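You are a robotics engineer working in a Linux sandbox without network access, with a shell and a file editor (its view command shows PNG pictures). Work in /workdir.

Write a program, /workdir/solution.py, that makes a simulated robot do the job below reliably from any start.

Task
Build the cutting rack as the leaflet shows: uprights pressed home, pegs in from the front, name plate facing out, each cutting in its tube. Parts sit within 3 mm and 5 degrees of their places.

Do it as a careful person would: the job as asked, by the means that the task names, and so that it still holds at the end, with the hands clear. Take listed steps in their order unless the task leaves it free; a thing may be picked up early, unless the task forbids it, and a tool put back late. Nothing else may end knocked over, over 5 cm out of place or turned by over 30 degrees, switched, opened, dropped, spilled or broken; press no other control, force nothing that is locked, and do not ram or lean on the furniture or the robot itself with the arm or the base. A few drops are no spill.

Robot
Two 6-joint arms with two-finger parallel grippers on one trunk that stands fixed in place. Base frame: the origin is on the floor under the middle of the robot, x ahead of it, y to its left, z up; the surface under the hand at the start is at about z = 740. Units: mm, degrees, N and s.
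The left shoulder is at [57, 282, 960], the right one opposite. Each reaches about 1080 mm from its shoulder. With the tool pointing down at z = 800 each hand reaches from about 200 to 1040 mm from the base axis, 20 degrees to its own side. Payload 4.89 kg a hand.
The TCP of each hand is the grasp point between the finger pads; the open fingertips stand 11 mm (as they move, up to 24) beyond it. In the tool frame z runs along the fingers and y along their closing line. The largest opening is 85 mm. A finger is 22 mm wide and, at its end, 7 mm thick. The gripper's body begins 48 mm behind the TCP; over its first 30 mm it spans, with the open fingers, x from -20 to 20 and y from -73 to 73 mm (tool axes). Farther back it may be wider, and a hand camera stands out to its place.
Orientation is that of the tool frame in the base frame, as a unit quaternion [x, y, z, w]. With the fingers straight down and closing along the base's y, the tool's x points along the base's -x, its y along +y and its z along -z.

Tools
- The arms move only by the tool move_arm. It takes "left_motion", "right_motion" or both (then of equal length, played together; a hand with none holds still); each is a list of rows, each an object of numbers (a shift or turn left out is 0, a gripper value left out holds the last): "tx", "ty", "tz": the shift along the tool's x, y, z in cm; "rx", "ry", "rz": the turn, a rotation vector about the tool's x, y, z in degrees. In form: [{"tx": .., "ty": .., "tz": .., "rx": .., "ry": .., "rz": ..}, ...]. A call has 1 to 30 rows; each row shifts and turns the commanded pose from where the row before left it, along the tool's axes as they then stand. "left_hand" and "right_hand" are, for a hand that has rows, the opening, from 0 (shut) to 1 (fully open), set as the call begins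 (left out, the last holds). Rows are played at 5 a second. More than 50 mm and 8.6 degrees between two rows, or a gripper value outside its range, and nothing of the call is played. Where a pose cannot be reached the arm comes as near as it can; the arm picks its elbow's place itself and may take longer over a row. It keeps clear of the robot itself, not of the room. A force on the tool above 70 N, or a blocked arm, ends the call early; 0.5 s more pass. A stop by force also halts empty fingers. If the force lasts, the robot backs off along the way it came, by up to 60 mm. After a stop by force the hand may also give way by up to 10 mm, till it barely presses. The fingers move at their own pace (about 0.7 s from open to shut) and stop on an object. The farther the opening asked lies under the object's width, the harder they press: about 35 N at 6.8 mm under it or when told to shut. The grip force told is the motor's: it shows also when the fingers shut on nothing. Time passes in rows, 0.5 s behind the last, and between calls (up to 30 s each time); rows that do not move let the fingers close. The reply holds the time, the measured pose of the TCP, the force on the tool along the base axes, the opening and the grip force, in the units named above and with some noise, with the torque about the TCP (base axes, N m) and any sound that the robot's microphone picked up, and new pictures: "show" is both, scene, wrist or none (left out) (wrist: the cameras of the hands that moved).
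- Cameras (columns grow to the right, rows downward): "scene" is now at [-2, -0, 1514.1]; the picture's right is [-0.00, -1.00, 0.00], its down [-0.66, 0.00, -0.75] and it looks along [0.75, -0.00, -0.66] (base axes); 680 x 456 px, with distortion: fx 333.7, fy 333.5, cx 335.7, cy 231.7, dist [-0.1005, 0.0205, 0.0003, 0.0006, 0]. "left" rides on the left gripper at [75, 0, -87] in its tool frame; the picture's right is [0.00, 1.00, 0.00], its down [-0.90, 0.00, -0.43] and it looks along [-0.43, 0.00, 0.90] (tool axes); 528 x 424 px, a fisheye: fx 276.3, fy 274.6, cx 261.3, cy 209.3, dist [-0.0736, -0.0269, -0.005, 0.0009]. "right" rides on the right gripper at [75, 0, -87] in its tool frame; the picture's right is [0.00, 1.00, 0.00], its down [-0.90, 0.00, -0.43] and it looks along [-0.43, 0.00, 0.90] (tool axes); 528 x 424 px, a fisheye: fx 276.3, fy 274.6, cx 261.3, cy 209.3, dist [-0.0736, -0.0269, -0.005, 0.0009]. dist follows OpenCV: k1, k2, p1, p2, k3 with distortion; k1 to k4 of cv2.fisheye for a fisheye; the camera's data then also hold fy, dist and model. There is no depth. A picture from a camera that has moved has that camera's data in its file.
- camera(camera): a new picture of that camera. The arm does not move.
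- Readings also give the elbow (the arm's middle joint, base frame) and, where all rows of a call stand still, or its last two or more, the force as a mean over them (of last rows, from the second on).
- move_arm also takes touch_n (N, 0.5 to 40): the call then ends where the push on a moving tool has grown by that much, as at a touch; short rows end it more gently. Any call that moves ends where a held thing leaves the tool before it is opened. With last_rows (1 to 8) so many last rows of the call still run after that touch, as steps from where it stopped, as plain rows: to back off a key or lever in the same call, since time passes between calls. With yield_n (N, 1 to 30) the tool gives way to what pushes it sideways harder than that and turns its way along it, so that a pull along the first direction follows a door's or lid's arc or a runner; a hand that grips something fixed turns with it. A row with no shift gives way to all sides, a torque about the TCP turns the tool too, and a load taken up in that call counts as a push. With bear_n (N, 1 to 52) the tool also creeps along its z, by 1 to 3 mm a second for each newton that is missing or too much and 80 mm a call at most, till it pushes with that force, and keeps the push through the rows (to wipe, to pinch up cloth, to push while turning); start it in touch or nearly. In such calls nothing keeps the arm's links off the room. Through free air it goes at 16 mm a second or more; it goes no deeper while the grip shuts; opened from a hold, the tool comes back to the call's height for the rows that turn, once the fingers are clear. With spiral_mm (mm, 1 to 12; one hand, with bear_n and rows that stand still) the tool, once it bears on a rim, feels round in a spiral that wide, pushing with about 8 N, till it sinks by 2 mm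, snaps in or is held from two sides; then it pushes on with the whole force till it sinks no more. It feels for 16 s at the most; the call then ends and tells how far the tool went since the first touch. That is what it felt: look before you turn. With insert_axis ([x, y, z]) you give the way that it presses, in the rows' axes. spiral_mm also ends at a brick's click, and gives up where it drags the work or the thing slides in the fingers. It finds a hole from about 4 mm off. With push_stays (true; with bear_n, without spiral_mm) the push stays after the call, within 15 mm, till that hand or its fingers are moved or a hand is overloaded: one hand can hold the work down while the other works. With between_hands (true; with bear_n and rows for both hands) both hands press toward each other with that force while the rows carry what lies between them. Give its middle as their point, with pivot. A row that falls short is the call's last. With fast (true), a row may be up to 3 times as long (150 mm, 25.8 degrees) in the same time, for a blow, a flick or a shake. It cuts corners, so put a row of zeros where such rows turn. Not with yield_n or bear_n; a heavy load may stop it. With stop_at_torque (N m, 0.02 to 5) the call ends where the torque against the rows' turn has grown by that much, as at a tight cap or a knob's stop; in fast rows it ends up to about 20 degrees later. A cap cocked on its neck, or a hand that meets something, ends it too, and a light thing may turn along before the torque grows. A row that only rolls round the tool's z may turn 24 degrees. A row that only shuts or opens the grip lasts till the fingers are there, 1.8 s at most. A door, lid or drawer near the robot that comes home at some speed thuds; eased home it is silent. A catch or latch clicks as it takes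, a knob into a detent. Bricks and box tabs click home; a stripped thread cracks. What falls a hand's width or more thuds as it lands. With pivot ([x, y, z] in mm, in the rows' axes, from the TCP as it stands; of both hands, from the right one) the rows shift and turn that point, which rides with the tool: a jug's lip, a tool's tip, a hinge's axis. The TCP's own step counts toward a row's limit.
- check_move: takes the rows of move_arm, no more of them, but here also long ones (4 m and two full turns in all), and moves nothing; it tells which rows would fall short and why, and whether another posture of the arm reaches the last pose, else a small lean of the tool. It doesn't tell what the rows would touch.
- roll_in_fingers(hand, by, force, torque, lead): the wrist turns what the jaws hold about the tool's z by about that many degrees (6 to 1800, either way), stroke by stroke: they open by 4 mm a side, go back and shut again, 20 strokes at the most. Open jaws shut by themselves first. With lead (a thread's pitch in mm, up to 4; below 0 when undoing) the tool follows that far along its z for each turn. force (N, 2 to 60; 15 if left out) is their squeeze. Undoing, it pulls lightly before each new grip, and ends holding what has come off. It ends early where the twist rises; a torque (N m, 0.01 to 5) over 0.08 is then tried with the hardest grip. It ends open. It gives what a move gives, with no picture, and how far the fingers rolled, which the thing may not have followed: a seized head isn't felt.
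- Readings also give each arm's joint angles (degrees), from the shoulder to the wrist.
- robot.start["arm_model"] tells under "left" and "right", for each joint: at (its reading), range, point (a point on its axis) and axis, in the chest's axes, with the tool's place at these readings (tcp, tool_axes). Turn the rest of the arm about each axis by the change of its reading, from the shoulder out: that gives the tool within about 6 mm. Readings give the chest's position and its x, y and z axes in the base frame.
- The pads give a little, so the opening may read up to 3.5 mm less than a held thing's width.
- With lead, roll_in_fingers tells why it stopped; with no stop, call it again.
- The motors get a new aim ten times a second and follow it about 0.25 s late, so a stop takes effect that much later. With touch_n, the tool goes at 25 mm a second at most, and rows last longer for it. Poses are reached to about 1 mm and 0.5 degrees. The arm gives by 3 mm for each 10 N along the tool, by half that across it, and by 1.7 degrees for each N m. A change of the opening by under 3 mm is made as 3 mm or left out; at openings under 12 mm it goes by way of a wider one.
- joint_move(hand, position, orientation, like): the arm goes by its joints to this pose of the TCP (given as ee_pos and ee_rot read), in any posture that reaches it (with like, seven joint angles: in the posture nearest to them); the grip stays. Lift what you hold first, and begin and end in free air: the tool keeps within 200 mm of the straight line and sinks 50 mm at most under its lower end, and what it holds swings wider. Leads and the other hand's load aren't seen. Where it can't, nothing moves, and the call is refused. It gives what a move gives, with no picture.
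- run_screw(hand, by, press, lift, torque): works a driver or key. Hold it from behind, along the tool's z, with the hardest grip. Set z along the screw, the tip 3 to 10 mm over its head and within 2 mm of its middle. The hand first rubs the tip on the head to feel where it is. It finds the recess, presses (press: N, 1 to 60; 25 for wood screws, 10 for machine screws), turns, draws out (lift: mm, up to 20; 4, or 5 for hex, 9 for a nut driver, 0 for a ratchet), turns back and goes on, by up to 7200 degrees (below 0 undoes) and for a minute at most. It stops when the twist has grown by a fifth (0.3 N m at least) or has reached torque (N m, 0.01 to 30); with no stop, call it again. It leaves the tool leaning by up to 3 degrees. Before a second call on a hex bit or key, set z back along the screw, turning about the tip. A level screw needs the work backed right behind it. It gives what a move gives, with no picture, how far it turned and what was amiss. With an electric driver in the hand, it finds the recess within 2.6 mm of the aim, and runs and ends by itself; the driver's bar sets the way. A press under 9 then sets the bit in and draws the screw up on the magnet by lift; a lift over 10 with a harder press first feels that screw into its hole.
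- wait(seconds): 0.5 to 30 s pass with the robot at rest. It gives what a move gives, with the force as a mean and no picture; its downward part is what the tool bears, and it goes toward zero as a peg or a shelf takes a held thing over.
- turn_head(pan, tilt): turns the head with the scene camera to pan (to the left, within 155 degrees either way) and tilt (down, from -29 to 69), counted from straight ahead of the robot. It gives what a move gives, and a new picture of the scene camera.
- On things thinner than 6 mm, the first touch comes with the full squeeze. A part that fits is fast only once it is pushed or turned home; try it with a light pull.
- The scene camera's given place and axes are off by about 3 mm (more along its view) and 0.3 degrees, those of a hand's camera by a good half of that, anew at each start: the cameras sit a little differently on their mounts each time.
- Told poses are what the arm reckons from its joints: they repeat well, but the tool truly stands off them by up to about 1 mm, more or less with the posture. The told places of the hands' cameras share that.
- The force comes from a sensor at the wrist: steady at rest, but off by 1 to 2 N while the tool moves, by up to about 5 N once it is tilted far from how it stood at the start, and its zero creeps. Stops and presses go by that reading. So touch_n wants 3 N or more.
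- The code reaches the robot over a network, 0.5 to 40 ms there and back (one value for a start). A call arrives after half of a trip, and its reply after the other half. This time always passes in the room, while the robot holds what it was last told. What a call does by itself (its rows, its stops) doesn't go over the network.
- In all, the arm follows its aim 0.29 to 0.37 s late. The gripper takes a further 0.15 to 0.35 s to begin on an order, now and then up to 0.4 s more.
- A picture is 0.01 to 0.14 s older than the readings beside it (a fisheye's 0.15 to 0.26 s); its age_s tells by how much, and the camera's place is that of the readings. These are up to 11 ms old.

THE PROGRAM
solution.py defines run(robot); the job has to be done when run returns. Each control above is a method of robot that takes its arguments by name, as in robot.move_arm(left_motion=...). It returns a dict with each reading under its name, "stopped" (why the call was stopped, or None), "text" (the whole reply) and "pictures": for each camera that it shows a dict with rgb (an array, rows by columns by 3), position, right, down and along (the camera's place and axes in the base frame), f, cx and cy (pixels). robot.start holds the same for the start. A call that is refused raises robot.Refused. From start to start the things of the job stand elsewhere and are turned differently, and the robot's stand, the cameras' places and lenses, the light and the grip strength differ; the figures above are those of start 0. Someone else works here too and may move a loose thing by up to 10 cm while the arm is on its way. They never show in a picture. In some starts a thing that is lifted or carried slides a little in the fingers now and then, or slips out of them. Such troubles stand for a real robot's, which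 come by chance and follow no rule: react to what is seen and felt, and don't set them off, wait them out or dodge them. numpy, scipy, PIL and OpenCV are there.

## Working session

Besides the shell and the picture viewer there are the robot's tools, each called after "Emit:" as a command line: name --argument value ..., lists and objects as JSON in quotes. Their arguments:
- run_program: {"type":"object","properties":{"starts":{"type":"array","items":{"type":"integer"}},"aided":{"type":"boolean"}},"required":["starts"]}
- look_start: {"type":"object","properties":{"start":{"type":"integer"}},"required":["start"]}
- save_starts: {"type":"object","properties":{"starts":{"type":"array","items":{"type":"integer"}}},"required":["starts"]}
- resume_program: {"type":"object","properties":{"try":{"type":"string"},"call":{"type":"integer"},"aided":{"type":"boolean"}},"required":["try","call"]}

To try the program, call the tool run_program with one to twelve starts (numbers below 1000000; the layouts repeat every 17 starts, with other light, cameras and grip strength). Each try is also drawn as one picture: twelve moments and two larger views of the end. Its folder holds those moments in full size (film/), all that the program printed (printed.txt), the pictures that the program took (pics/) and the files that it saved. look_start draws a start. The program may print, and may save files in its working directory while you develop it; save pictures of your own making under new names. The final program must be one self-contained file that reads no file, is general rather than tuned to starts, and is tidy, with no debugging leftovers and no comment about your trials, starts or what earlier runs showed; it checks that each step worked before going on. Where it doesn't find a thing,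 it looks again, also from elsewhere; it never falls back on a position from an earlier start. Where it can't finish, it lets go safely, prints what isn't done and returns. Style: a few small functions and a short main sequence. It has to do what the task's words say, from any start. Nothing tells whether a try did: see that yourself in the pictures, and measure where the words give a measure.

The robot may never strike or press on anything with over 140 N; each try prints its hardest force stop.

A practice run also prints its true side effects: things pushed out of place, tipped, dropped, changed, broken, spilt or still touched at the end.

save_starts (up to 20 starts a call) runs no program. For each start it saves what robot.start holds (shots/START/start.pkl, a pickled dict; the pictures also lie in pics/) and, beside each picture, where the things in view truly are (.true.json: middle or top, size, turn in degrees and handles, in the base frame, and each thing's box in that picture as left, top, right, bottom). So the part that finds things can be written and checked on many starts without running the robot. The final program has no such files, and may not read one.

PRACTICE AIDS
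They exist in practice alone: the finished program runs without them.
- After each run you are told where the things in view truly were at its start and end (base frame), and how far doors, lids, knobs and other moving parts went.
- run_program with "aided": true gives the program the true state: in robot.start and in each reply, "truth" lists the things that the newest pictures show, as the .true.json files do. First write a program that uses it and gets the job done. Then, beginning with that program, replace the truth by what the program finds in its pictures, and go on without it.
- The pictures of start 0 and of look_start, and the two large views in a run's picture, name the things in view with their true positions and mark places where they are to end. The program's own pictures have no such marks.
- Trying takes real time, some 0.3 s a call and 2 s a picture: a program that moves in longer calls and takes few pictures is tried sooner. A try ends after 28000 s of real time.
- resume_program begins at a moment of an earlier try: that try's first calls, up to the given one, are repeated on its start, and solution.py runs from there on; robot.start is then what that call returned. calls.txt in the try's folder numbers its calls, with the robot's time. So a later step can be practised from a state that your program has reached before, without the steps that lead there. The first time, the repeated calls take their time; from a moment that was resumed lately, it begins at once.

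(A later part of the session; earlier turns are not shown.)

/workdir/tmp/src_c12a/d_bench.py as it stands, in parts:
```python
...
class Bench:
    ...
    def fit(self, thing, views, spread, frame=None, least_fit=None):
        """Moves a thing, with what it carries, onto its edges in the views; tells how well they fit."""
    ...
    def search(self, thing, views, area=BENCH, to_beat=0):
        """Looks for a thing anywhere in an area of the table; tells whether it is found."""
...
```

Emit:
run_program --starts '[265,266,268,273,275,276,278,280]'

```text
start 265: the program ran to its end; ended at 1413 s after 820 calls; force stops 0; side effects: none; picture: runs/069_start265/film.png
truly, at the start (base frame, mm): rack base middle [854.0, 4.0, 756.0], turned -98.0 degrees; locking peg middle [810.0, 408.0, 749.0], turned -101.0 degrees; locking peg middle [707.0, 337.0, 749.0], turned -55.0 degrees; dark rail middle [720.0, 6.0, 756.0], turned -92.0 degrees; green rail middle [979.0, 16.0, 756.0], turned -89.0 degrees; rooting tube middle [730.0, 265.0, 808.0], turned -90.0 degrees; pothos cutting middle [822.0, -411.0, 812.0], turned -77.0 degrees; rooting tube middle [785.0, 265.0, 808.0], turned -90.0 degrees; inch plant cutting middle [1031.0, 382.0, 812.0], turned -79.0 degrees; rooting tube middle [840.0, 265.0, 808.0], turned -90.0 degrees; coleus cutting middle [913.0, 360.0, 812.0], turned -79.0 degrees; rooting tube middle [777.0, -255.0, 808.0], turned -96.0 degrees; pothos cutting middle [939.0, -384.0, 812.0], turned -77.0 degrees; rooting tube middle [832.0, -260.0, 808.0], turned -96.0 degrees; inch plant cutting middle [972.0, 371.0, 812.0], turned -79.0 degrees; rooting tube middle [886.0, -266.0, 808.0], turned -96.0 degrees
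truly, at the end (base frame, mm): rack base middle [854.0, 4.0, 756.0], turned -98.0 degrees; locking peg middle [832.0, -170.0, 851.0], turned -98.0 degrees; locking peg middle [882.0, 178.0, 851.0], turned -98.0 degrees; dark rail middle [859.0, 4.0, 793.0], turned -98.0 degrees; green rail middle [859.0, 4.0, 838.0], turned -98.0 degrees; rooting tube middle [730.0, 265.0, 808.0], turned -90.0 degrees; pothos cutting middle [822.0, -411.0, 812.0], turned -77.0 degrees; rooting tube middle [785.0, 265.0, 808.0], turned -90.0 degrees; inch plant cutting middle [1031.0, 382.0, 812.0], turned -79.0 degrees; rooting tube middle [840.0, 265.0, 808.0], turned -90.0 degrees; coleus cutting middle [913.0, 360.0, 812.0], turned -79.0 degrees; rooting tube middle [777.0, -255.0, 808.0], turned -96.0 degrees; pothos cutting middle [939.0, -384.0, 812.0], turned -77.0 degrees; rooting tube middle [832.0, -260.0, 808.0], turned -96.0 degrees; inch plant cutting middle [972.0, 371.0, 812.0], turned -79.0 degrees; rooting tube middle [886.0, -266.0, 808.0], turned -96.0 degrees
Injected drop; trying again
Injected drop; trying again
Injected drop; trying again
Injected drop; trying again
The name plate has moved in the fingers; trying again
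The name plate has moved in the fingers; trying again
The name plate has moved in the fingers; trying again
The name plate has moved in the fingers; trying again
The name plate has moved in the fingers; trying again
The name plate has moved in the fingers; trying again
The name plate has moved in the fingers; trying again
The name plate has moved in the fingers; trying again
The name plate has moved in the fingers; trying again
Giving up: the name plate could not be put in its place. Not in place: 1 x name plate, 6 x tube, 6 x cutting

start 266: the program ran to its end; ended at 1014 s after 564 calls; force stops 0; side effects: none; picture: runs/069_start266/film.png
truly, at the start (base frame, mm): rack base middle [845.0, -63.0, 756.0], turned -90.0 degrees; locking peg middle [709.0, 277.0, 749.0], turned -89.0 degrees; locking peg middle [737.0, 368.0, 749.0], turned 2.0 degrees; dark rail middle [741.0, -50.0, 756.0], turned -90.0 degrees; green rail middle [1012.0, -62.0, 756.0], turned -92.0 degrees; rooting tube middle [737.0, 206.0, 808.0], turned -88.0 degrees; pothos cutting middle [832.0, -463.0, 812.0], turned -81.0 degrees; rooting tube middle [792.0, 208.0, 808.0], turned -88.0 degrees; inch plant cutting middle [936.0, 336.0, 812.0], turned -98.0 degrees; rooting tube middle [847.0, 209.0, 808.0], turned -88.0 degrees; coleus cutting middle [817.0, 353.0, 812.0], turned -98.0 degrees; rooting tube middle [731.0, -315.0, 808.0], turned -90.0 degrees; pothos cutting middle [951.0, -444.0, 812.0], turned -81.0 degrees; rooting tube middle [786.0, -315.0, 808.0], turned -90.0 degrees; inch plant cutting middle [877.0, 345.0, 812.0], turned -98.0 degrees; rooting tube middle [841.0, -316.0, 808.0], turned -90.0 degrees
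truly, at the end (base frame, mm): rack base middle [811.0, -61.0, 761.0], turned -91.0 degrees; locking peg middle [709.0, 277.0, 749.0], turned -89.0 degrees; locking peg middle [737.0, 368.0, 749.0], turned 2.0 degrees; dark rail middle [799.0, -63.0, 811.0], turned -90.0 degrees; green rail middle [1012.0, -62.0, 756.0], turned -92.0 degrees; rooting tube middle [737.0, 206.0, 808.0], turned -88.0 degrees; pothos cutting middle [832.0, -463.0, 812.0], turned -81.0 degrees; rooting tube middle [792.0, 208.0, 808.0], turned -88.0 degrees; inch plant cutting middle [936.0, 336.0, 812.0], turned -98.0 degrees; rooting tube middle [847.0, 209.0, 808.0], turned -88.0 degrees; coleus cutting middle [817.0, 353.0, 812.0], turned -98.0 degrees; rooting tube middle [731.0, -315.0, 808.0], turned -90.0 degrees; pothos cutting middle [951.0, -444.0, 812.0], turned -81.0 degrees; rooting tube middle [786.0, -315.0, 808.0], turned -90.0 degrees; inch plant cutting middle [877.0, 345.0, 812.0], turned -98.0 degrees; rooting tube middle [841.0, -316.0, 808.0], turned -90.0 degrees
Injected drop; trying again
The dark rail is not in the fingers; trying again
The dark rail is not in the fingers; trying again
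Giving up: the dark rail is lost. Not in place: 1 x dark rail, 1 x green rail, 2 x peg, 1 x name plate, 6 x tube, 6 x cutting

start 268: the program ran to its end; ended at 1519 s after 715 calls; force stops 0; side effects: none; picture: runs/069_start268/film.png
truly, at the start (base frame, mm): rack base middle [835.0, 9.0, 756.0], turned -93.0 degrees; locking peg middle [725.0, 343.0, 749.0], turned -103.0 degrees; locking peg middle [739.0, 434.0, 749.0], turned -83.0 degrees; dark rail middle [734.0, 11.0, 756.0], turned -88.0 degrees; green rail middle [978.0, -16.0, 756.0], turned -88.0 degrees; rooting tube middle [730.0, 265.0, 808.0], turned -90.0 degrees; pothos cutting middle [880.0, -361.0, 812.0], turned -105.0 degrees; rooting tube middle [785.0, 265.0, 808.0], turned -90.0 degrees; inch plant cutting middle [974.0, 418.0, 812.0], turned -66.0 degrees; rooting tube middle [840.0, 265.0, 808.0], turned -90.0 degrees; coleus cutting middle [865.0, 369.0, 812.0], turned -66.0 degrees; rooting tube middle [728.0, -271.0, 808.0], turned -89.0 degrees; pothos cutting middle [996.0, -391.0, 812.0], turned -105.0 degrees; rooting tube middle [783.0, -269.0, 808.0], turned -89.0 degrees; inch plant cutting middle [920.0, 393.0, 812.0], turned -66.0 degrees; rooting tube middle [838.0, -268.0, 808.0], turned -89.0 degrees
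truly, at the end (base frame, mm): rack base middle [835.0, 9.0, 756.0], turned -93.0 degrees; locking peg middle [846.0, 184.0, 851.0], turned -92.0 degrees; locking peg middle [829.0, -166.0, 851.0], turned -93.0 degrees; dark rail middle [839.0, 8.0, 828.0], turned -92.0 degrees; green rail middle [924.0, -15.0, 752.0], turned -92.0 degrees; rooting tube middle [730.0, 265.0, 808.0], turned -90.0 degrees; pothos cutting middle [880.0, -361.0, 812.0], turned -105.0 degrees; rooting tube middle [785.0, 265.0, 808.0], turned -90.0 degrees; inch plant cutting middle [974.0, 418.0, 812.0], turned -66.0 degrees; rooting tube middle [840.0, 265.0, 808.0], turned -90.0 degrees; coleus cutting middle [865.0, 369.0, 812.0], turned -66.0 degrees; rooting tube middle [728.0, -271.0, 808.0], turned -89.0 degrees; pothos cutting middle [996.0, -391.0, 812.0], turned -105.0 degrees; rooting tube middle [783.0, -269.0, 808.0], turned -89.0 degrees; inch plant cutting middle [920.0, 393.0, 812.0], turned -66.0 degrees; rooting tube middle [838.0, -268.0, 808.0], turned -89.0 degrees
Injected drop; trying again
Injected drop; trying again
Injected drop; trying again
Injected drop; trying again
The name plate is not where it was; trying again
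The name plate is not between the fingers; trying again
The name plate is not where it was; trying again
The name plate is not where it was; trying again
The name plate is not where it was; trying again
The name plate is not where it was; trying again
The name plate is not where it was; trying again
The name plate is not where it was; trying again
The name plate is not where it was; trying again
The name plate is not where it was; trying again
The name plate is not where it was; trying again
Giving up: the name plate could not be put in its place. Not in place: 1 x name plate, 6 x tube, 6 x cutting

start 273: the program ran to its end; ended at 1098 s after 526 calls; force stops 0; side effects: none; picture: runs/069_start273/film.png
truly, at the start (base frame, mm): rack base middle [811.0, 62.0, 756.0], turned -95.0 degrees; locking peg middle [744.0, 402.0, 749.0], turned 42.0 degrees; locking peg middle [656.0, 381.0, 749.0], turned -87.0 degrees; dark rail middle [705.0, 62.0, 756.0], turned -90.0 degrees; green rail middle [977.0, 16.0, 756.0], turned -94.0 degrees; rooting tube middle [654.0, 314.0, 808.0], turned -89.0 degrees; pothos cutting middle [751.0, -376.0, 812.0], turned -70.0 degrees; rooting tube middle [709.0, 315.0, 808.0], turned -89.0 degrees; inch plant cutting middle [947.0, 463.0, 812.0], turned -70.0 degrees; rooting tube middle [764.0, 316.0, 808.0], turned -89.0 degrees; coleus cutting middle [834.0, 422.0, 812.0], turned -70.0 degrees; rooting tube middle [663.0, -206.0, 808.0], turned -94.0 degrees; pothos cutting middle [863.0, -334.0, 812.0], turned -70.0 degrees; rooting tube middle [718.0, -210.0, 808.0], turned -94.0 degrees; inch plant cutting middle [890.0, 442.0, 812.0], turned -70.0 degrees; rooting tube middle [773.0, -215.0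, 808.0], turned -94.0 degrees
truly, at the end (base frame, mm): rack base middle [811.0, 62.0, 756.0], turned -95.0 degrees; locking peg middle [829.0, 236.0, 851.0], turned -95.0 degrees; locking peg middle [798.0, -112.0, 851.0], turned -95.0 degrees; dark rail middle [816.0, 62.0, 793.0], turned -95.0 degrees; green rail middle [816.0, 62.0, 838.0], turned -95.0 degrees; rooting tube middle [654.0, 314.0, 808.0], turned -89.0 degrees; pothos cutting middle [751.0, -376.0, 812.0], turned -70.0 degrees; rooting tube middle [709.0, 315.0, 808.0], turned -89.0 degrees; inch plant cutting middle [947.0, 463.0, 812.0], turned -70.0 degrees; rooting tube middle [764.0, 316.0, 808.0], turned -89.0 degrees; coleus cutting middle [834.0, 422.0, 812.0], turned -70.0 degrees; rooting tube middle [663.0, -206.0, 808.0], turned -94.0 degrees; pothos cutting middle [863.0, -334.0, 812.0], turned -70.0 degrees; rooting tube middle [718.0, -210.0, 808.0], turned -94.0 degrees; inch plant cutting middle [890.0, 442.0, 812.0], turned -70.0 degrees; rooting tube middle [773.0, -215.0, 808.0], turned -94.0 degrees
Injected drop; trying again
Injected drop; trying again
Injected drop; trying again
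Injected drop; trying again
Giving up: there is no way to grip the name plate. Not in place: 1 x name plate, 6 x tube, 6 x cutting

start 275: the program ran to its end; ended at 1068 s after 581 calls; force stops 0; side effects: none; picture: runs/069_start275/film.png
truly, at the start (base frame, mm): rack base middle [770.0, 9.0, 756.0], turned -93.0 degrees; locking peg middle [605.0, 325.0, 749.0], turned 62.0 degrees; locking peg middle [603.0, 419.0, 749.0], turned -72.0 degrees; dark rail middle [659.0, 10.0, 756.0], turned -89.0 degrees; green rail middle [929.0, -6.0, 756.0], turned -96.0 degrees; rooting tube middle [681.0, 267.0, 808.0], turned -91.0 degrees; pothos cutting middle [820.0, -364.0, 812.0], turned -111.0 degrees; rooting tube middle [736.0, 266.0, 808.0], turned -91.0 degrees; inch plant cutting middle [841.0, 369.0, 812.0], turned -118.0 degrees; rooting tube middle [791.0, 266.0, 808.0], turned -91.0 degrees; coleus cutting middle [735.0, 425.0, 812.0], turned -118.0 degrees; rooting tube middle [616.0, -263.0, 808.0], turned -86.0 degrees; pothos cutting middle [932.0, -407.0, 812.0], turned -111.0 degrees; rooting tube middle [671.0, -260.0, 808.0], turned -86.0 degrees; inch plant cutting middle [788.0, 397.0, 812.0], turned -118.0 degrees; rooting tube middle [726.0, -256.0, 808.0], turned -86.0 degrees
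truly, at the end (base frame, mm): rack base middle [770.0, 9.0, 756.0], turned -93.0 degrees; locking peg middle [781.0, 184.0, 851.0], turned -93.0 degrees; locking peg middle [763.0, -165.0, 851.0], turned -93.0 degrees; dark rail middle [775.0, 9.0, 793.0], turned -93.0 degrees; green rail middle [775.0, 9.0, 838.0], turned -93.0 degrees; rooting tube middle [681.0, 267.0, 808.0], turned -91.0 degrees; pothos cutting middle [820.0, -364.0, 812.0], turned -111.0 degrees; rooting tube middle [736.0, 266.0, 808.0], turned -91.0 degrees; inch plant cutting middle [841.0, 369.0, 812.0], turned -118.0 degrees; rooting tube middle [791.0, 266.0, 808.0], turned -91.0 degrees; coleus cutting middle [735.0, 425.0, 812.0], turned -118.0 degrees; rooting tube middle [616.0, -263.0, 808.0], turned -86.0 degrees; pothos cutting middle [932.0, -407.0, 812.0], turned -111.0 degrees; rooting tube middle [671.0, -260.0, 808.0], turned -86.0 degrees; inch plant cutting middle [788.0, 397.0, 812.0], turned -118.0 degrees; rooting tube middle [726.0, -256.0, 808.0], turned -86.0 degrees
Injected drop; trying again
Injected drop; trying again
Injected drop; trying again
Injected drop; trying again
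Giving up: there is no way to grip the name plate. Not in place: 1 x name plate, 6 x tube, 6 x cutting

start 276: the program ran to its end; ended at 775 s after 468 calls; force stops 0; side effects: none; picture: runs/069_start276/film.png
truly, at the start (base frame, mm): rack base middle [779.0, 85.0, 756.0], turned -90.0 degrees; locking peg middle [617.0, 441.0, 749.0], turned -91.0 degrees; locking peg middle [606.0, 504.0, 749.0], turned -37.0 degrees; dark rail middle [655.0, 90.0, 756.0], turned -91.0 degrees; green rail middle [882.0, 108.0, 756.0], turned -90.0 degrees; rooting tube middle [629.0, 357.0, 808.0], turned -88.0 degrees; pothos cutting middle [715.0, -334.0, 812.0], turned -58.0 degrees; rooting tube middle [684.0, 359.0, 808.0], turned -88.0 degrees; inch plant cutting middle [832.0, 533.0, 812.0], turned -70.0 degrees; rooting tube middle [739.0, 361.0, 808.0], turned -88.0 degrees; coleus cutting middle [719.0, 493.0, 812.0], turned -70.0 degrees; rooting tube middle [620.0, -164.0, 808.0], turned -91.0 degrees; pothos cutting middle [816.0, -270.0, 812.0], turned -58.0 degrees; rooting tube middle [675.0, -165.0, 808.0], turned -91.0 degrees; inch plant cutting middle [775.0, 513.0, 812.0], turned -70.0 degrees; rooting tube middle [730.0, -166.0, 808.0], turned -91.0 degrees
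truly, at the end (base frame, mm): rack base middle [779.0, 85.0, 756.0], turned -90.0 degrees; locking peg middle [782.0, 260.0, 851.0], turned -90.0 degrees; locking peg middle [782.0, -89.0, 851.0], turned -90.0 degrees; dark rail middle [784.0, 86.0, 793.0], turned -90.0 degrees; green rail middle [784.0, 86.0, 838.0], turned -90.0 degrees; rooting tube middle [629.0, 357.0, 808.0], turned -88.0 degrees; pothos cutting middle [715.0, -334.0, 812.0], turned -58.0 degrees; rooting tube middle [684.0, 359.0, 808.0], turned -88.0 degrees; inch plant cutting middle [832.0, 533.0, 812.0], turned -70.0 degrees; rooting tube middle [739.0, 361.0, 808.0], turned -88.0 degrees; coleus cutting middle [719.0, 493.0, 812.0], turned -70.0 degrees; rooting tube middle [620.0, -164.0, 808.0], turned -91.0 degrees; pothos cutting middle [816.0, -270.0, 812.0], turned -58.0 degrees; rooting tube middle [675.0, -165.0, 808.0], turned -91.0 degrees; inch plant cutting middle [775.0, 513.0, 812.0], turned -70.0 degrees; rooting tube middle [730.0, -166.0, 808.0], turned -91.0 degrees
Injected drop; trying again
Injected drop; trying again
Injected drop; trying again
Injected drop; trying again
Giving up: there is no way to grip the name plate. Not in place: 1 x name plate, 6 x tube, 6 x cutting

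start 278: the program ran to its end; ended at 1040 s after 560 calls; force stops 0; side effects: none; picture: runs/069_start278/film.png
truly, at the start (base frame, mm): rack base middle [875.0, 95.0, 756.0], turned -91.0 degrees; locking peg middle [697.0, 421.0, 749.0], turned -114.0 degrees; locking peg middle [745.0, 538.0, 749.0], turned -99.0 degrees; dark rail middle [739.0, 102.0, 756.0], turned -100.0 degrees; green rail middle [991.0, 91.0, 756.0], turned -89.0 degrees; rooting tube middle [798.0, 380.0, 808.0], turned -93.0 degrees; pothos cutting middle [794.0, -255.0, 812.0], turned -102.0 degrees; rooting tube middle [853.0, 377.0, 808.0], turned -93.0 degrees; inch plant cutting middle [984.0, 476.0, 812.0], turned -111.0 degrees; rooting tube middle [908.0, 375.0, 808.0], turned -93.0 degrees; coleus cutting middle [872.0, 520.0, 812.0], turned -111.0 degrees; rooting tube middle [730.0, -165.0, 808.0], turned -90.0 degrees; pothos cutting middle [911.0, -281.0, 812.0], turned -102.0 degrees; rooting tube middle [785.0, -165.0, 808.0], turned -90.0 degrees; inch plant cutting middle [928.0, 498.0, 812.0], turned -111.0 degrees; rooting tube middle [840.0, -165.0, 808.0], turned -90.0 degrees
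truly, at the end (base frame, mm): rack base middle [875.0, 95.0, 756.0], turned -91.0 degrees; locking peg middle [880.0, 271.0, 851.0], turned -91.0 degrees; locking peg middle [876.0, -80.0, 851.0], turned -91.0 degrees; dark rail middle [880.0, 96.0, 793.0], turned -91.0 degrees; green rail middle [881.0, 95.0, 838.0], turned -91.0 degrees; rooting tube middle [798.0, 380.0, 808.0], turned -93.0 degrees; pothos cutting middle [794.0, -255.0, 812.0], turned -102.0 degrees; rooting tube middle [853.0, 377.0, 808.0], turned -93.0 degrees; inch plant cutting middle [984.0, 476.0, 812.0], turned -111.0 degrees; rooting tube middle [908.0, 375.0, 808.0], turned -93.0 degrees; coleus cutting middle [872.0, 520.0, 812.0], turned -111.0 degrees; rooting tube middle [730.0, -165.0, 808.0], turned -90.0 degrees; pothos cutting middle [911.0, -281.0, 812.0], turned -102.0 degrees; rooting tube middle [785.0, -165.0, 808.0], turned -90.0 degrees; inch plant cutting middle [928.0, 498.0, 812.0], turned -111.0 degrees; rooting tube middle [840.0, -165.0, 808.0], turned -90.0 degrees
Injected drop; trying again
Injected drop; trying again
Injected drop; trying again
Injected drop; trying again
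The name plate is not between the fingers; trying again
The name plate is not between the fingers; trying again
The name plate is not between the fingers; trying again
The name plate is not where it was; trying again
The name plate is not where it was; trying again
The name plate is not where it was; trying again
The name plate is not where it was; trying again
The name plate is not where it was; trying again
The name plate is not where it was; trying again
The name plate is not where it was; trying again
The name plate is not where it was; trying again
Giving up: the name plate could not be put in its place. Not in place: 1 x name plate, 6 x tube, 6 x cutting

start 280: the program ran to its end; ended at 1091 s after 602 calls; force stops 0; side effects: none; picture: runs/069_start280/film.png
truly, at the start (base frame, mm): rack base middle [866.0, -14.0, 756.0], turned -92.0 degrees; locking peg middle [698.0, 347.0, 749.0], turned -110.0 degrees; locking peg middle [732.0, 451.0, 749.0], turned -112.0 degrees; dark rail middle [715.0, 2.0, 756.0], turned -87.0 degrees; green rail middle [972.0, -8.0, 756.0], turned -85.0 degrees; rooting tube middle [760.0, 267.0, 808.0], turned -93.0 degrees; pothos cutting middle [879.0, -354.0, 812.0], turned -101.0 degrees; rooting tube middle [815.0, 264.0, 808.0], turned -93.0 degrees; inch plant cutting middle [941.0, 431.0, 812.0], turned -55.0 degrees; rooting tube middle [870.0, 261.0, 808.0], turned -93.0 degrees; coleus cutting middle [842.0, 363.0, 812.0], turned -55.0 degrees; rooting tube middle [730.0, -265.0, 808.0], turned -90.0 degrees; pothos cutting middle [997.0, -377.0, 812.0], turned -101.0 degrees; rooting tube middle [785.0, -265.0, 808.0], turned -90.0 degrees; inch plant cutting middle [892.0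, 397.0, 812.0], turned -55.0 degrees; rooting tube middle [840.0, -265.0, 808.0], turned -90.0 degrees
truly, at the end (base frame, mm): rack base middle [866.0, -14.0, 756.0], turned -92.0 degrees; locking peg middle [875.0, 161.0, 851.0], turned -92.0 degrees; locking peg middle [862.0, -188.0, 851.0], turned -92.0 degrees; dark rail middle [870.0, -14.0, 793.0], turned -92.0 degrees; green rail middle [871.0, -14.0, 838.0], turned -92.0 degrees; rooting tube middle [760.0, 267.0, 808.0], turned -93.0 degrees; pothos cutting middle [879.0, -354.0, 812.0], turned -101.0 degrees; rooting tube middle [815.0, 264.0, 808.0], turned -93.0 degrees; inch plant cutting middle [941.0, 431.0, 812.0], turned -55.0 degrees; rooting tube middle [870.0, 261.0, 808.0], turned -93.0 degrees; coleus cutting middle [842.0, 363.0, 812.0], turned -55.0 degrees; rooting tube middle [730.0, -265.0, 808.0], turned -90.0 degrees; pothos cutting middle [997.0, -377.0, 812.0], turned -101.0 degrees; rooting tube middle [785.0, -265.0, 808.0], turned -90.0 degrees; inch plant cutting middle [892.0, 397.0, 812.0], turned -55.0 degrees; rooting tube middle [840.0, -265.0, 808.0], turned -90.0 degrees
Injected drop; trying again
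Injected drop; trying again
Injected drop; trying again
Injected drop; trying again
```

```bash
cd /workdir && for s in 268 266; do echo "### $s"; sed -n '/INJECTED DROP dark/,/=== STEP 4/p' runs/069_start$s/log.txt | awk '/ fit[0-9]+ v[0-9]+ .* rail sup/{k=$3; if(k==p){n++; if(n>2) next} else n=0; p=k} {print}' | grep -v 'HELD\|grip ' | sed -e 's/|[0-9]*\]//' -e 's/  */ /g' | cut -c1-135 | head -60; done
```

```text
### 268
[143 INJECTED DROP dark rail [1. 8. 0.2] [ 1.2 -0.2]
[144 l move touch_n=25 err [ -2.3 1.2 -75. ] 0.01yaw F [-0.5, -1.0, -1.1] T-0.02 44.1 fell short
[144 TROUBLE in place : injected drop
[144 RECOVER dark rail
[149 fit52 v149 base sup 0.78 d 0.1 0.2 0.0 / 0.00 0.00 0.09 at 835.7 8.2 -2.52
[149 fit53 v149 base sup 0.67 d 0.1 -0.5 0.0 / 0.00 0.00 0.05 at 835.8 7.6 -2.47
[149 fit54 v149 dark rail sup 0.43 d -0.0 0.0 0.0 / 0.00 0.00 -0.00
[149 fit55 v149 dark rail sup 0.50 d 0.7 0.1 0.3 / 0.66 0.36 -0.23
[149 RECOVERED base 841.5 7.5 789.0 / 0.67 0.34 -2.70
[149 === STEP 3 green rail (resume call 149) real 242
[151 r move err [-1.8 3.1 2.7] 0.46yaw F [-0.6, -1.2, 0.7] T0.03 0.0 
[153 fit56 v153 base sup 0.25 d 0.0 0.0 0.0 / 0.00 0.00 -0.00 at 835.8 7.6 -2.47
[153 search base False 835.8 7.6 740.0 / 0.00 0.00 -2.47
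[153 PICK green rail [979. -16.6 752. ] right cost 15.8 w 52 o 66 at [ -3.1 -54.8 18.4] z [0.18, 0.35, -0.92] yaw 96 spare 2
[157 fit57 v157 green rail sup 0.80 d -1.5 0.6 0.0 / 0.00 0.00 -0.06 at 977.6 -16.0 2.00
[159 r move touch_n=6 err [-0.4 -0.1 -0.4] -0.04yaw F [-0.3, -0.8, 0.9] T0.02 66.0 
[161 fit58 v161 green rail sup 0.93 d -0.0 0.4 0.0 / 0.00 0.00 0.03 at 977.6 -15.5 2.03
[164 r move touch_n=25 err [-0.1 0.4 0. ] -0.00yaw F [-0.6, -1.1, -0.7] T0.01 52.5 
[166 PLACE green rail [840.8 7.4 834. ]
[169 fit65 v169 base sup 0.43 d -1.1 0.9 0.0 / 0.00 0.00 0.04 at 834.7 8.6 -2.43
[170 r move touch_n=12 err [-0.2 0.2 -0.7] -0.04yaw F [-0.3, -1.5, 0.0] T0.04 52.5 
[171 r move touch_n=12 err [0.9 0.3 0.4] -0.06yaw F [-0.9, -1.5, -0.1] T0.00 52.5 
[172 r move touch_n=12 err [ 0.1 0.3 -0.1] -0.11yaw F [-0.6, -1.7, 0.0] T0.03 52.5 
[173 r move touch_n=5 err [-0.2 -0.4 -0.4] 0.20yaw F [-0.5, -1.3, -0.3] T0.02 52.5 
[176 INJECTED DROP green rail [ 0. 1.4 -0.1] [1.1 0.4]
[177 r move touch_n=25 err [ 0.1 0. -0.7] -0.00yaw F [-0.5, -1.4, 0.0] T0.01 44.4 
[177 TROUBLE in place : injected drop
[177 RECOVER green rail
[183 fit66 v183 base sup 0.70 d 0.2 0.3 0.0 / 0.00 0.00 -0.04 at 835.9 7.9 -2.51
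[183 fit67 v183 base sup 0.67 d -0.0 0.1 0.0 / 0.00 0.00 0.00 at 835.9 8.1 -2.51
[183 fit68 v183 green rail sup 0.51 d -0.4 -0.1 -0.1 / -0.21 -0.05 1.11
[183 RECOVERED base 840.5 7.7 833.9 / -0.21 -0.05 -1.40
[183 === STEP 4 peg (resume call 183) real 290
### 266
[135 INJECTED DROP dark rail [-0.2 7.3 -0.2] [-0.1 -0.8]
[136 r move touch_n=25 err [ -2.1 -0.8 -63.4] -0.01yaw F [0.1, 0.6, -0.9] T0.00 43.9 fell short
[136 TROUBLE in place : injected drop
[136 RECOVER dark rail
[141 fit52 v141 base sup 0.73 d -0.1 0.2 0.0 / 0.00 0.00 0.02 at 845.1 -62.4 0.32
[141 fit53 v141 base sup 0.62 d 0.1 0.2 0.0 / 0.00 0.00 -0.02 at 845.2 -62.2 0.31
[141 fit54 v141 dark rail sup 0.36 d 0.0 0.0 0.0 / 0.00 0.00 0.00
[141 fit55 v141 dark rail sup 0.38 d 0.0 0.0 0.0 / 0.00 0.00 0.00
[144 fit56 v144 dark rail sup 0.42 d 0.0 0.0 0.0 / 0.00 0.00 0.00 at 850.2 -62.1 0.31
[144 fit57 v144 dark rail sup 0.42 d 0.0 0.0 0.0 / 0.00 0.00 0.00 at 850.2 -62.1 0.31
[144 fit58 v144 dark rail sup 0.36 d 0.0 0.0 0.0 / 0.00 -0.00 0.00 at 850.2 -62.1 0.31
[147 r move touch_n=6 err [-0.2 -0.2 -0.4] -0.08yaw F [-0.1, 0.2, 0.6] T0.03 0.0 
[148 r move touch_n=12 err [-0.2 -0.1 15.4] -0.08yaw F [0.3, 0.5, 1.3] T0.03 0.0 stopped in row 15 
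[152 fit110 v152 dark rail sup 0.38 d 0.0 0.0 0.0 / 0.00 0.00 0.00 at 850.2 -62.1 0.31
[152 fit111 v152 dark rail sup 0.38 d 0.0 0.0 0.0 / 0.00 0.00 0.00 at 850.2 -62.1 0.31
[152 fit112 v152 dark rail sup 0.37 d 0.0 0.0 0.0 / 0.00 -0.00 0.00 at 850.2 -62.1 0.31
[155 r move touch_n=6 err [ 0.8 0.3 -0.2] 0.15yaw F [0.4, 0.4, 0.1] T0.01 0.0 
[156 r move touch_n=12 err [ 0.8 0.6 17. ] -0.31yaw F [-0.6, 0.3, 1.6] T0.02 0.0 stopped in row 15 
[160 fit164 v160 dark rail sup 0.38 d 0.0 0.0 0.0 / 0.00 0.00 0.00 at 850.2 -62.1 0.31
[160 fit165 v160 dark rail sup 0.38 d 0.0 0.0 0.0 / 0.00 0.00 0.00 at 850.2 -62.1 0.31
[160 fit166 v160 dark rail sup 0.33 d 0.0 0.0 0.0 / 0.00 -0.00 0.00 at 850.2 -62.1 0.31
[163 r move touch_n=6 err [ 0. -0.3 -0.6] 0.04yaw F [-0.1, 0.6, 0.1] T0.04 0.0 
[164 r move touch_n=18 err [-0.3 -0.4 16.4] 0.04yaw F [-0.3, 0.6, 3.4] T-0.01 0.0 stopped in row 17 
[168 fit218 v168 dark rail sup 0.37 d 0.0 0.0 0.0 / 0.00 0.00 0.00 at 850.2 -62.1 0.31
[168 fit219 v168 dark rail sup 0.37 d 0.0 0.0 0.0 / 0.00 0.00 0.00 at 850.2 -62.1 0.31
[168 fit220 v168 dark rail sup 0.31 d 0.0 0.0 0.0 / 0.00 -0.00 0.00 at 850.2 -62.1 0.31
[171 r move touch_n=6 err [ 0.4 -0.2 0. ] 0.04yaw F [0.0, 0.5, 0.2] T0.03 0.0 
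[172 r move touch_n=18 err [ 0.3 -0.2 16.2] 0.04yaw F [-0.3, 0.4, 1.4] T0.02 0.0 stopped in row 18 
[176 fit272 v176 dark rail sup 0.34 d 0.0 0.0 0.0 / 0.00 0.00 0.00 at 850.2 -62.1 0.31
[176 fit273 v176 dark rail sup 0.34 d 0.0 0.0 0.0 / 0.00 0.00 0.00 at 850.2 -62.1 0.31
[176 fit274 v176 dark rail sup 0.34 d 0.0 0.0 0.0 / 0.00 -0.00 0.00 at 850.2 -62.1 0.31
[179 r move touch_n=6 err [-0.3 -0.8 -0.5] -0.19yaw F [0.0, 0.6, 0.4] T0.03 0.0 
[180 r move touch_n=24 err [ 0.1 -0.7 14.2] 0.27yaw F [-0.6, 0.5, 3.4] T0.04 0.0 stopped in row 21 
[184 fit326 v184 dark rail sup 0.35 d 0.0 0.0 0.0 / 0.00 0.00 0.00 at 850.2 -62.1 0.31
[184 fit327 v184 dark rail sup 0.35 d 0.0 0.0 0.0 / 0.00 0.00 0.00 at 850.2 -62.1 0.31
[184 fit328 v184 dark rail sup 0.36 d 0.0 0.0 0.0 / 0.00 -0.00 0.00 at 850.2 -62.1 0.31
[187 r move touch_n=6 err [-0.3 0.2 -0.3] 0.04yaw F [0.2, 0.2, 0.2] T0.02 0.0 
[188 r move touch_n=30 err [ 0. -0.1 16.4] 0.04yaw F [-1.5, 0.3, 3.3] T-0.01 0.0 stopped in row 24 
[192 fit380 v192 dark rail sup 0.40 d 0.0 0.0 0.0 / 0.00 0.00 0.00 at 850.2 -62.1 0.31
[192 fit381 v192 dark rail sup 0.40 d 0.0 0.0 0.0 / 0.00 0.00 0.00 at 850.2 -62.1 0.31
[192 fit382 v192 dark rail sup 0.36 d 0.0 0.0 0.0 / 0.00 -0.00 0.00 at 850.2 -62.1 0.31
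[192 RECOVERED None 852.8 -62.6 825.2 / -2.80 0.61 1.08
[195 fit434 v195 base sup 1.00 d -0.0 -0.0 0.0 / 0.00 0.00 -0.01 at 845.2 -62.2 0.29
[195 PICK dark rail [852.8 -62.6 825.2] right cost 1.4 w 52 o 66 at [-0. -0. 16.8] z [-0.01, -0.05, -1.0] yaw 91 spare 31
[199 fit435 v199 dark rail sup 0.83 d -0.1 0.5 0.0 / -0.00 -0.00 0.04 at 852.8 -62.1 1.10
[201 r move touch_n=6 err [-0.4 -0. 0.3] 0.35yaw F [0.0, 0.3, 0.2] T0.03 66.3 
[203 fit436 v203 dark rail sup 0.87 d 0.2 0.2 0.0 / 0.00 0.00 -0.10 at 853.0 -61.9 1.00
[206 r move touch_n=25 err [-0.2 0.1 -0.6] 0.00yaw F [0.1, -0.1, -17.3] T-0.01 52.0 
[208 PLACE dark rail [850.2 -62.1 788.7]
[211 fit443 v211 base sup 0.41 d -1.5 -0.2 0.0 / 0.00 0.00 -0.23 at 843.6 -62.4 0.06
[212 r move touch_n=12 err [-0.2 -0.1 -0. ] -0.41yaw F [0.2, 0.2, -0.4] T0.05 52.0 
[213 r move touch_n=12 err [ 0.9 -0. 0.6] 0.08yaw F [-0.5, 0.3, -1.1] T0.00 52.0 
[214 r move touch_n=12 err [-0.2 -0.5 -0.2] 0.08yaw F [-0.1, 0.3, -1.1] T0.01 52.0 
[216 r move yield_n=1.5 touch_n=12 err [0. 0.2 0.2] 0.08yaw F [-0.2, 0.2, -0.5] T0.02 52.0 
[219 r move yield_n=1.5 touch_n=12 err [0. 0.1 0.7] 0.12yaw F [0.4, 0.3, 1.5] T0.03 52.0 
[222 r move yield_n=1.5 touch_n=12 err [ 0.1 -0.1 3.8] 0.12yaw F [0.9, 0.3, 8.5] T0.29 52.0 
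[225 r move yield_n=1.5 touch_n=12 err [ 0.5 -0.1 1.9] 0.03yaw F [4.1, 0.7, 12.9] T0.20 52.0 
[228 r move yield_n=1.5 touch_n=12 err [ 0.1 -0.1 1.8] -0.16yaw F [3.0, 0.3, 14.2] T0.23 52.4 
[231 r move yield_n=1.5 touch_n=12 err [-0.2 -0.1 -2.6] 0.11yaw F [3.9, 0.7, 9.5] T0.16 52.4 
[234 r move yield_n=1.5 touch_n=12 err [-0.6 0.3 -0.2] -0.23yaw F [0.9, 0.3, 9.6] T0.20 52.0 
```

```bash
cd /workdir && sed -n '/^\[234|/,$p' runs/069_start266/log.txt | awk '/ fit[0-9]+ v[0-9]+ .* rail /{k=$3; if(k==p){next}; p=k} {print}' | sed -e 's/|[0-9]*\]//' -e 's/  */ /g' -e 's/yield_n=1.5 touch_n=12/Y/' | cut -c1-125 | head -48; cat > dev/t53.py <<'E'
import glob,re,sys,numpy as np,collections
np.set_printoptions(precision=2,suppress=True,linewidth=170)
R=collections.defaultdict(list)
for f in sorted(glob.glob('/workdir/runs/0[4-6][0-9]_*/log.txt')):
    if '/069' in f: continue
    last=None
    for l in open(f):
        m=re.search(r'fit(\d+) v(\d+) ([a-z ]+) sup (\S+)',l)
        if m: last=m
        if ('=== STEP' in l) and last: R[last[3]].append(float(last[4])); last=None
for k,v in R.items(): print(k,len(v),np.sort(v)[:8],np.median(v))
E
python3 dev/t53.py
```

```text
[234 r move Y err [-0.6 0.3 -0.2] -0.23yaw F [0.9, 0.3, 9.6] T0.20 52.0 
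[236 fit462 v236 dark rail HELD sup 0.64 d 0.0 0.4 -0.0 / 0.00 0.01 -0.09
[237 r move Y err [-0.7 0.1 -3.5] 0.09yaw F [1.6, 1.0, 2.5] T0.08 50.0 
[239 fit465 v239 dark rail HELD sup 0.60 d 0.0 0.7 0.0 / 0.02 0.03 0.28
[240 r move Y err [-0.5 -2.6 -1. ] -0.31yaw F [-0.2, 0.4, -0.9] T0.02 49.6 
[242 fit468 v242 dark rail HELD sup 0.63 d 0.0 0.4 0.0 / 0.02 -0.03 0.18
[243 !! stopped in row 9 (right hand): the held thing left the tool; the commanded pose is now the measured one | []
[243 r move Y err [-0.1 0.6 1.5] -0.16yaw F [-0.1, 0.1, -0.1] T0.00 44.9 stopped in row 9 (
[245 TROUBLE in check_hold : the dark rail is not in the fingers
[246 r move touch_n=25 err [ 0.5 -1.2 -0.6] 0.00yaw F [-0.1, -0.1, -0.4] T-0.02 44.9 
[246 RECOVER dark rail
[247 r grip 66.0 -> 66.6 0.1 F [-0.1, 0.1, -0.4] 
[251 fit471 v251 base sup 0.37 d 0.0 0.0 0.0 / 0.00 0.00 0.00 at 845.2 -62.2 0.29
[251 search base False 845.2 -62.2 740.0 / 0.00 0.00 0.29
[251 search base False 845.2 -62.2 740.0 / 0.00 0.00 0.29
[254 search base False 845.2 -62.2 740.0 / 0.00 0.00 0.29
[257 search base False 845.2 -62.2 740.0 / 0.00 0.00 0.29
[260 search base False 845.2 -62.2 740.0 / 0.00 0.00 0.29
[264 search base False 845.2 -62.2 740.0 / 0.00 0.00 0.29
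[268 search base False 845.2 -62.2 740.0 / 0.00 0.00 0.29
[272 search base False 845.2 -62.2 740.0 / 0.00 0.00 0.29
[276 search base False 845.2 -62.2 740.0 / 0.00 0.00 0.29
[277 r move err [-2.6 3. -2.5] -0.57yaw F [0.3, 0.5, -0.3] T0.00 66.6 
[280 search base False 845.2 -62.2 740.0 / 0.00 0.00 0.29
[284 search base False 845.2 -62.2 740.0 / 0.00 0.00 0.29
[287 search base False 845.2 -62.2 740.0 / 0.00 0.00 0.29
[291 search base False 845.2 -62.2 740.0 / 0.00 0.00 0.29
[295 search base False 845.2 -62.2 740.0 / 0.00 0.00 0.29
[299 search base False 845.2 -62.2 740.0 / 0.00 0.00 0.29
[303 search base False 845.2 -62.2 740.0 / 0.00 0.00 0.29
[307 search base True 817.7 -64.8 740.0 / 0.00 0.00 -1.44
[311 fit472 v311 base sup 0.47 d -3.3 -0.3 0.0 / 0.00 0.00 -0.09 at 814.4 -65.0 -1.53
[311 fit473 v311 dark rail sup 0.40 d 0.0 0.0 0.0 / 0.00 0.00 0.00
[314 fit475 v314 dark rail sup 0.37 d 0.0 0.0 0.0 / 0.00 0.00 0.00 at 819.4 -65.2 -1.53
[331 TRACE dark rail True [908.6 -63.7 744. ] up [-0.0, 0.0, 1.0]
[331 RECOVERED None 908.6 -63.7 740.0 / 0.00 0.00 0.26
[334 fit529 v334 base sup 0.45 d -3.3 5.9 0.0 / 0.00 0.00 -0.06 at 811.2 -59.1 -1.59
[334 PICK dark rail [908.6 -63.7 740. ] right cost 12.0 w 52 o 66 at [ -0. -26. 21.8] z [-0.0, 0.0, -1.0] yaw 90 spare 6
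[336 r grip 66.0 -> 66.6 0.0 F [0.0, 0.3, 0.0] 
[338 fit530 v338 dark rail sup 0.92 d 0.5 -0.3 -0.0 / -0.00 -0.00 -0.11 at 909.0 -64.0 0.14
[340 r move touch_n=6 err [-0.8 -0.4 -0.2] 0.18yaw F [0.5, 0.6, 0.0] T0.02 66.3 
[342 fit531 v342 dark rail sup 0.98 d -0.2 0.2 -0.0 / -0.00 -0.00 0.08 at 908.9 -63.8 0.22
[344 r grip 44.0 -> 52.0 27.2 F [-0.4, 0.5, 0.0] 
[345 r move touch_n=25 err [-0.3 0.2 -0.3] -0.00yaw F [0.2, 0.5, -1.6] T0.00 52.0 
[347 fit532 v347 dark rail HELD sup 0.89 d 0.1 0.1 0.1 / -0.00 0.00 0.02
[347 PLACE dark rail [816.2 -59.3 788.7]
[350 fit535 v350 dark rail HELD sup 0.90 d 0.1 0.0 0.1 / -0.00 -0.07 0.05
[350 fit538 v350 base sup 0.45 d 0.8 -1.3 0.0 / 0.00 0.00 0.19 at 811.9 -60.4 -1.40
base 66 [0.33 0.38 0.41 0.42 0.44 0.45 0.46 0.48] 0.81
upright 122 [0.4  0.61 0.66 0.67 0.67 0.69 0.69 0.69] 0.85
dark rail 53 [0.26 0.53 0.71 0.79 0.82 0.82 0.84 0.85] 0.92
green rail 53 [0.71 0.74 0.75 0.75 0.76 0.77 0.8  0.82] 0.95
tube holder 1 [0.49] 0.49
peg 100 [0.53 0.56 0.61 0.64 0.66 0.66 0.67 0.68] 0.78
name plate 46 [0.42 0.45 0.6  0.62 0.65 0.65 0.68 0.68] 0.88
tube 255 [0.88 0.88 0.88 0.88 0.9  0.9  0.9  0.9 ] 0.98
cutting 208 [0.26 0.26 0.26 0.26 0.29 0.29 0.3  0.3 ] 0.6
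```

```bash
cd /workdir && for s in 265 273 275 276 278 280 268; do echo "### $s"; sed -n '/INJECTED DROP name/,$p' runs/069_start$s/log.txt | grep -v ' base sup\|stand sup\|RECOVER \|move touch\|grip 85' | sed -e 's/|[0-9]*\]//' -e 's/  */ /g' -e 's/name plate/np/' | cut -c1-125 | head -$([ $s = 265 -o $s = 278 ] && echo 22 || echo 12) | tail -n +3; done
```

```text
### 265
[370 fit157 v370 np sup 0.30 d 0.0 0.0 0.0 / 0.00 0.00 -0.00
[370 fit158 v370 np sup 0.33 d 0.0 0.0 0.0 / 0.00 0.00 -0.00
[374 fit161 v374 np sup 0.12 d 0.0 0.0 0.0 / 0.00 0.00 -0.00
[374 fit162 v374 np sup 0.62 d -1.6 -0.1 -0.4 / -0.03 -1.71 0.13
[391 TRACE np True [ 703.6 -143.5 746.7] up [-0.99, 0.11, -0.09]
[391 RECOVERED None 716.9 -150.2 745.4 / -15.39 -84.52 -26.71
[391 PICK np [ 716.9 -150.2 745.4] right cost 10.2 w 30 o 44 at [23.1 -0. 15. ] z [-0.03, 0.14, -0.99] yaw 63 spare 225
[393 r grip 44.0 -> 44.0 0.1 F [0.4, -0.1, 1.0] 
[395 fit163 v395 np sup 0.86 d -0.4 -0.4 0.0 / 0.00 0.00 0.00 at 716.5 -150.7 -77.62
[399 fit164 v399 np sup 0.88 d -0.0 0.1 0.0 / 0.00 -0.00 -0.06 at 716.5 -150.5 -77.68
[401 r grip 22.0 -> 29.9 42.3 F [0.0, -0.3, 1.1] 
[404 fit165 v404 np HELD sup 0.74 d -0.1 -0.2 -0.0 / 0.01 0.01 -0.05
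[404 fit166 v404 np HELD sup 0.93 d 0.0 -0.2 -1.0 / 0.01 -0.38 -0.00
[404 fit167 v404 np HELD sup 0.93 d -0.0 -0.1 0.0 / 0.01 -0.26 0.01
[404 PLACE np [ 680.1 -157.1 741.5]
[407 fit168 v407 np HELD sup 0.98 d -0.0 0.2 -0.0 / 0.01 -0.02 -0.06
[407 fit169 v407 np HELD sup 0.96 d -0.1 0.3 0.2 / 0.01 -0.18 -0.04
[407 fit170 v407 np HELD sup 0.98 d -0.1 0.1 0.2 / 0.01 -0.15 -0.05
[412 r grip 44.0 -> 43.5 0.0 F [-0.2, -0.8, 0.2] 
[415 fit171 v415 np sup 0.88 d -1.0 0.8 0.0 / -0.00 0.00 0.48 at 679.2 -156.3 -97.55
### 273
[389 fit518 v389 np sup 0.33 d 0.0 0.0 0.0 / 0.00 0.00 0.00
[389 fit519 v389 np sup 0.28 d 0.0 0.0 0.0 / 0.00 0.00 0.00
[393 fit522 v393 np sup 0.20 d 0.0 0.0 0.0 / 0.00 0.00 -0.00
[393 fit523 v393 np sup 0.50 d -1.5 0.0 -0.4 / 0.17 -1.69 0.04
[411 TRACE np False [ 0. 0. 15.] up [0.0, 0.0, 1.0]
[421 l move err [3.7 1.8 1.5] -0.46yaw F [0.9, 1.1, -1.2] T-0.02 34.1 
[428 TRACE np False [ 0. 0. 15.] up [0.0, 0.0, 1.0]
[444 TRACE np False [ 0. 0. 15.] up [0.0, 0.0, 1.0]
[462 TRACE np False [ 0. 0. 15.] up [0.0, 0.0, 1.0]
[477 TRACE np False [ 0. 0. 15.] up [0.0, 0.0, 1.0]
### 275
[559 fit632 v559 np sup 0.35 d 0.0 0.0 0.0 / 0.00 0.00 -0.00
[559 fit633 v559 np sup 0.17 d 0.0 0.0 0.0 / 0.00 0.00 -0.00
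[563 fit636 v563 np sup 0.20 d 0.0 0.0 0.0 / 0.00 0.00 -0.00
[563 fit637 v563 np sup 0.62 d -2.9 -0.1 -0.7 / 0.15 -3.24 -0.29
[580 TRACE np True [ 680.5 -112.8 750.1] up [-0.97, 0.22, -0.02]
[580 RECOVERED None 695.5 -111.5 749.9 / 13.96 -88.04 -6.04
[581 END real 1110
### 276
[445 fit590 v445 np sup 0.53 d -0.0 -0.1 -0.0 / 0.05 -0.01 -0.02
[449 fit593 v449 np sup 0.38 d 0.0 0.0 0.0 / 0.00 0.00 0.00
[449 fit594 v449 np sup 0.53 d -1.1 0.1 -0.3 / 0.01 -1.33 0.17
[467 TRACE np True [681.6 53.3 742.6] up [1.0, -0.02, 0.08]
[467 RECOVERED None 695.5 47.8 741.4 / -17.21 -83.84 -16.52
[468 END real 774
### 278
[382 fit266 v382 np sup 0.38 d 0.0 0.0 0.0 / 0.00 0.00 -0.00
[382 fit267 v382 np sup 0.38 d 0.0 0.0 0.0 / 0.00 0.00 -0.00
[386 fit270 v386 np sup 0.23 d -0.0 -0.0 0.0 / 0.00 0.00 -0.00
[386 fit271 v386 np sup 0.57 d -1.5 0.3 -0.3 / -0.05 -1.59 0.05
[386 RECOVERED plate stand 699.2 -284.4 751.7 / -0.15 -1.59 -7.15
[386 PICK np [ 699.2 -284.4 751.7] right cost 4.7 w 80 o 85 at [-7.9 0. 26.9] z [0.2, -0.03, -0.98] yaw -7 spare 321
[390 fit273 v390 np sup 0.50 d -0.5 -0.1 -0.2 / 0.03 -0.58 -0.03
[394 fit275 v394 np sup 0.42 d -0.1 0.1 -0.0 / -0.08 -0.08 0.04
[396 r grip 72.0 -> 72.4 0.0 F [0.5, -0.1, 0.7] 
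[396 TROUBLE in pick : the np is not between the fingers
[401 fit278 v401 np sup 0.42 d -0.1 -0.0 -0.0 / 0.05 -0.11 -0.06
[401 RECOVERED plate stand 698.8 -284.5 751.6 / -0.11 -1.70 -7.24
[401 PICK np [ 698.8 -284.5 751.6] left cost 7.1 w 80 o 85 at [-7.9 0. 26.9] z [0.2, -0.03, -0.98] yaw 173 spare 8
[407 fit280 v407 np sup 0.37 d 0.0 0.0 0.0 / -0.00 0.00 -0.00
[407 fit281 v407 np sup 0.68 d 2.3 -0.3 -0.3 / -0.12 2.37 -0.28
[411 fit283 v411 np sup 0.61 d 0.0 -0.0 -0.0 / 0.01 0.03 0.03
[413 l grip 72.0 -> 72.4 0.0 F [-0.4, 0.2, -1.2] 
[413 TROUBLE in pick : the np is not between the fingers
[420 fit286 v420 np sup 0.58 d -0.0 -0.0 -0.0 / -0.01 -0.02 -0.01
[420 RECOVERED plate stand 699.1 -284.4 751.6 / -0.12 -1.72 -7.32
### 280
[531 fit628 v531 np sup 0.40 d 0.0 -0.0 0.0 / 0.00 0.00 -0.00
[531 fit629 v531 np sup 0.42 d -0.1 -0.5 0.0 / 0.32 0.06 -0.31
[534 fit632 v534 np sup 0.30 d 0.0 0.0 0.0 / 0.00 0.00 -0.00
[534 fit633 v534 np sup 0.53 d -1.1 0.2 -0.3 / -0.01 -1.35 0.11
[551 TRACE np True [ 762.6 -119.5 741.7] up [-1.0, -0.0, 0.0]
[551 RECOVERED None 769.7 -132.7 741.7 / -47.95 -80.43 -47.95
[551 PICK np [ 769.7 -132.7 741.7] right cost 23.9 w 80 o 85 at [16.1 0. 23.4] z [0.34, -0.62, -0.71] yaw 118 spare 150
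[555 fit634 v555 np sup 1.00 d -0.1 0.3 0.0 / 0.00 -0.00 -0.06 at 769.6 -132.4 102.59
[559 fit635 v559 np sup 1.00 d -0.0 -0.2 0.0 / -0.00 -0.00 0.19 at 769.6 -132.6 102.78
[561 r grip 72.0 -> 80.2 35.1 F [-0.6, -0.2, -0.1] 
### 268
[375 r move err [-2.9 -0.5 -2.9] -0.11yaw F [0.2, 0.2, 0.4] T-0.01 85.2 
[378 fit164 v378 np sup 0.45 d -0.0 0.1 0.0 / -0.01 0.00 0.01
[382 fit167 v382 np sup 0.15 d 0.0 0.0 0.0 / 0.00 0.00 -0.00
[382 fit168 v382 np sup 0.45 d -1.0 0.2 -0.2 / 0.00 -1.09 -0.09
[399 TRACE np False [ 0. 0. 15.] up [0.0, 0.0, 1.0]
[417 TRACE np False [ 0. 0. 15.] up [0.0, 0.0, 1.0]
[434 TRACE np False [ 0. 0. 15.] up [0.0, 0.0, 1.0]
[450 TRACE np False [ 0. 0. 15.] up [0.0, 0.0, 1.0]
[466 TRACE np True [827.2 73.2 862.8] up [0.71, 0.36, 0.6]
[466 RECOVERED None 835.3 82.0 853.7 / 32.04 -42.54 18.64
```

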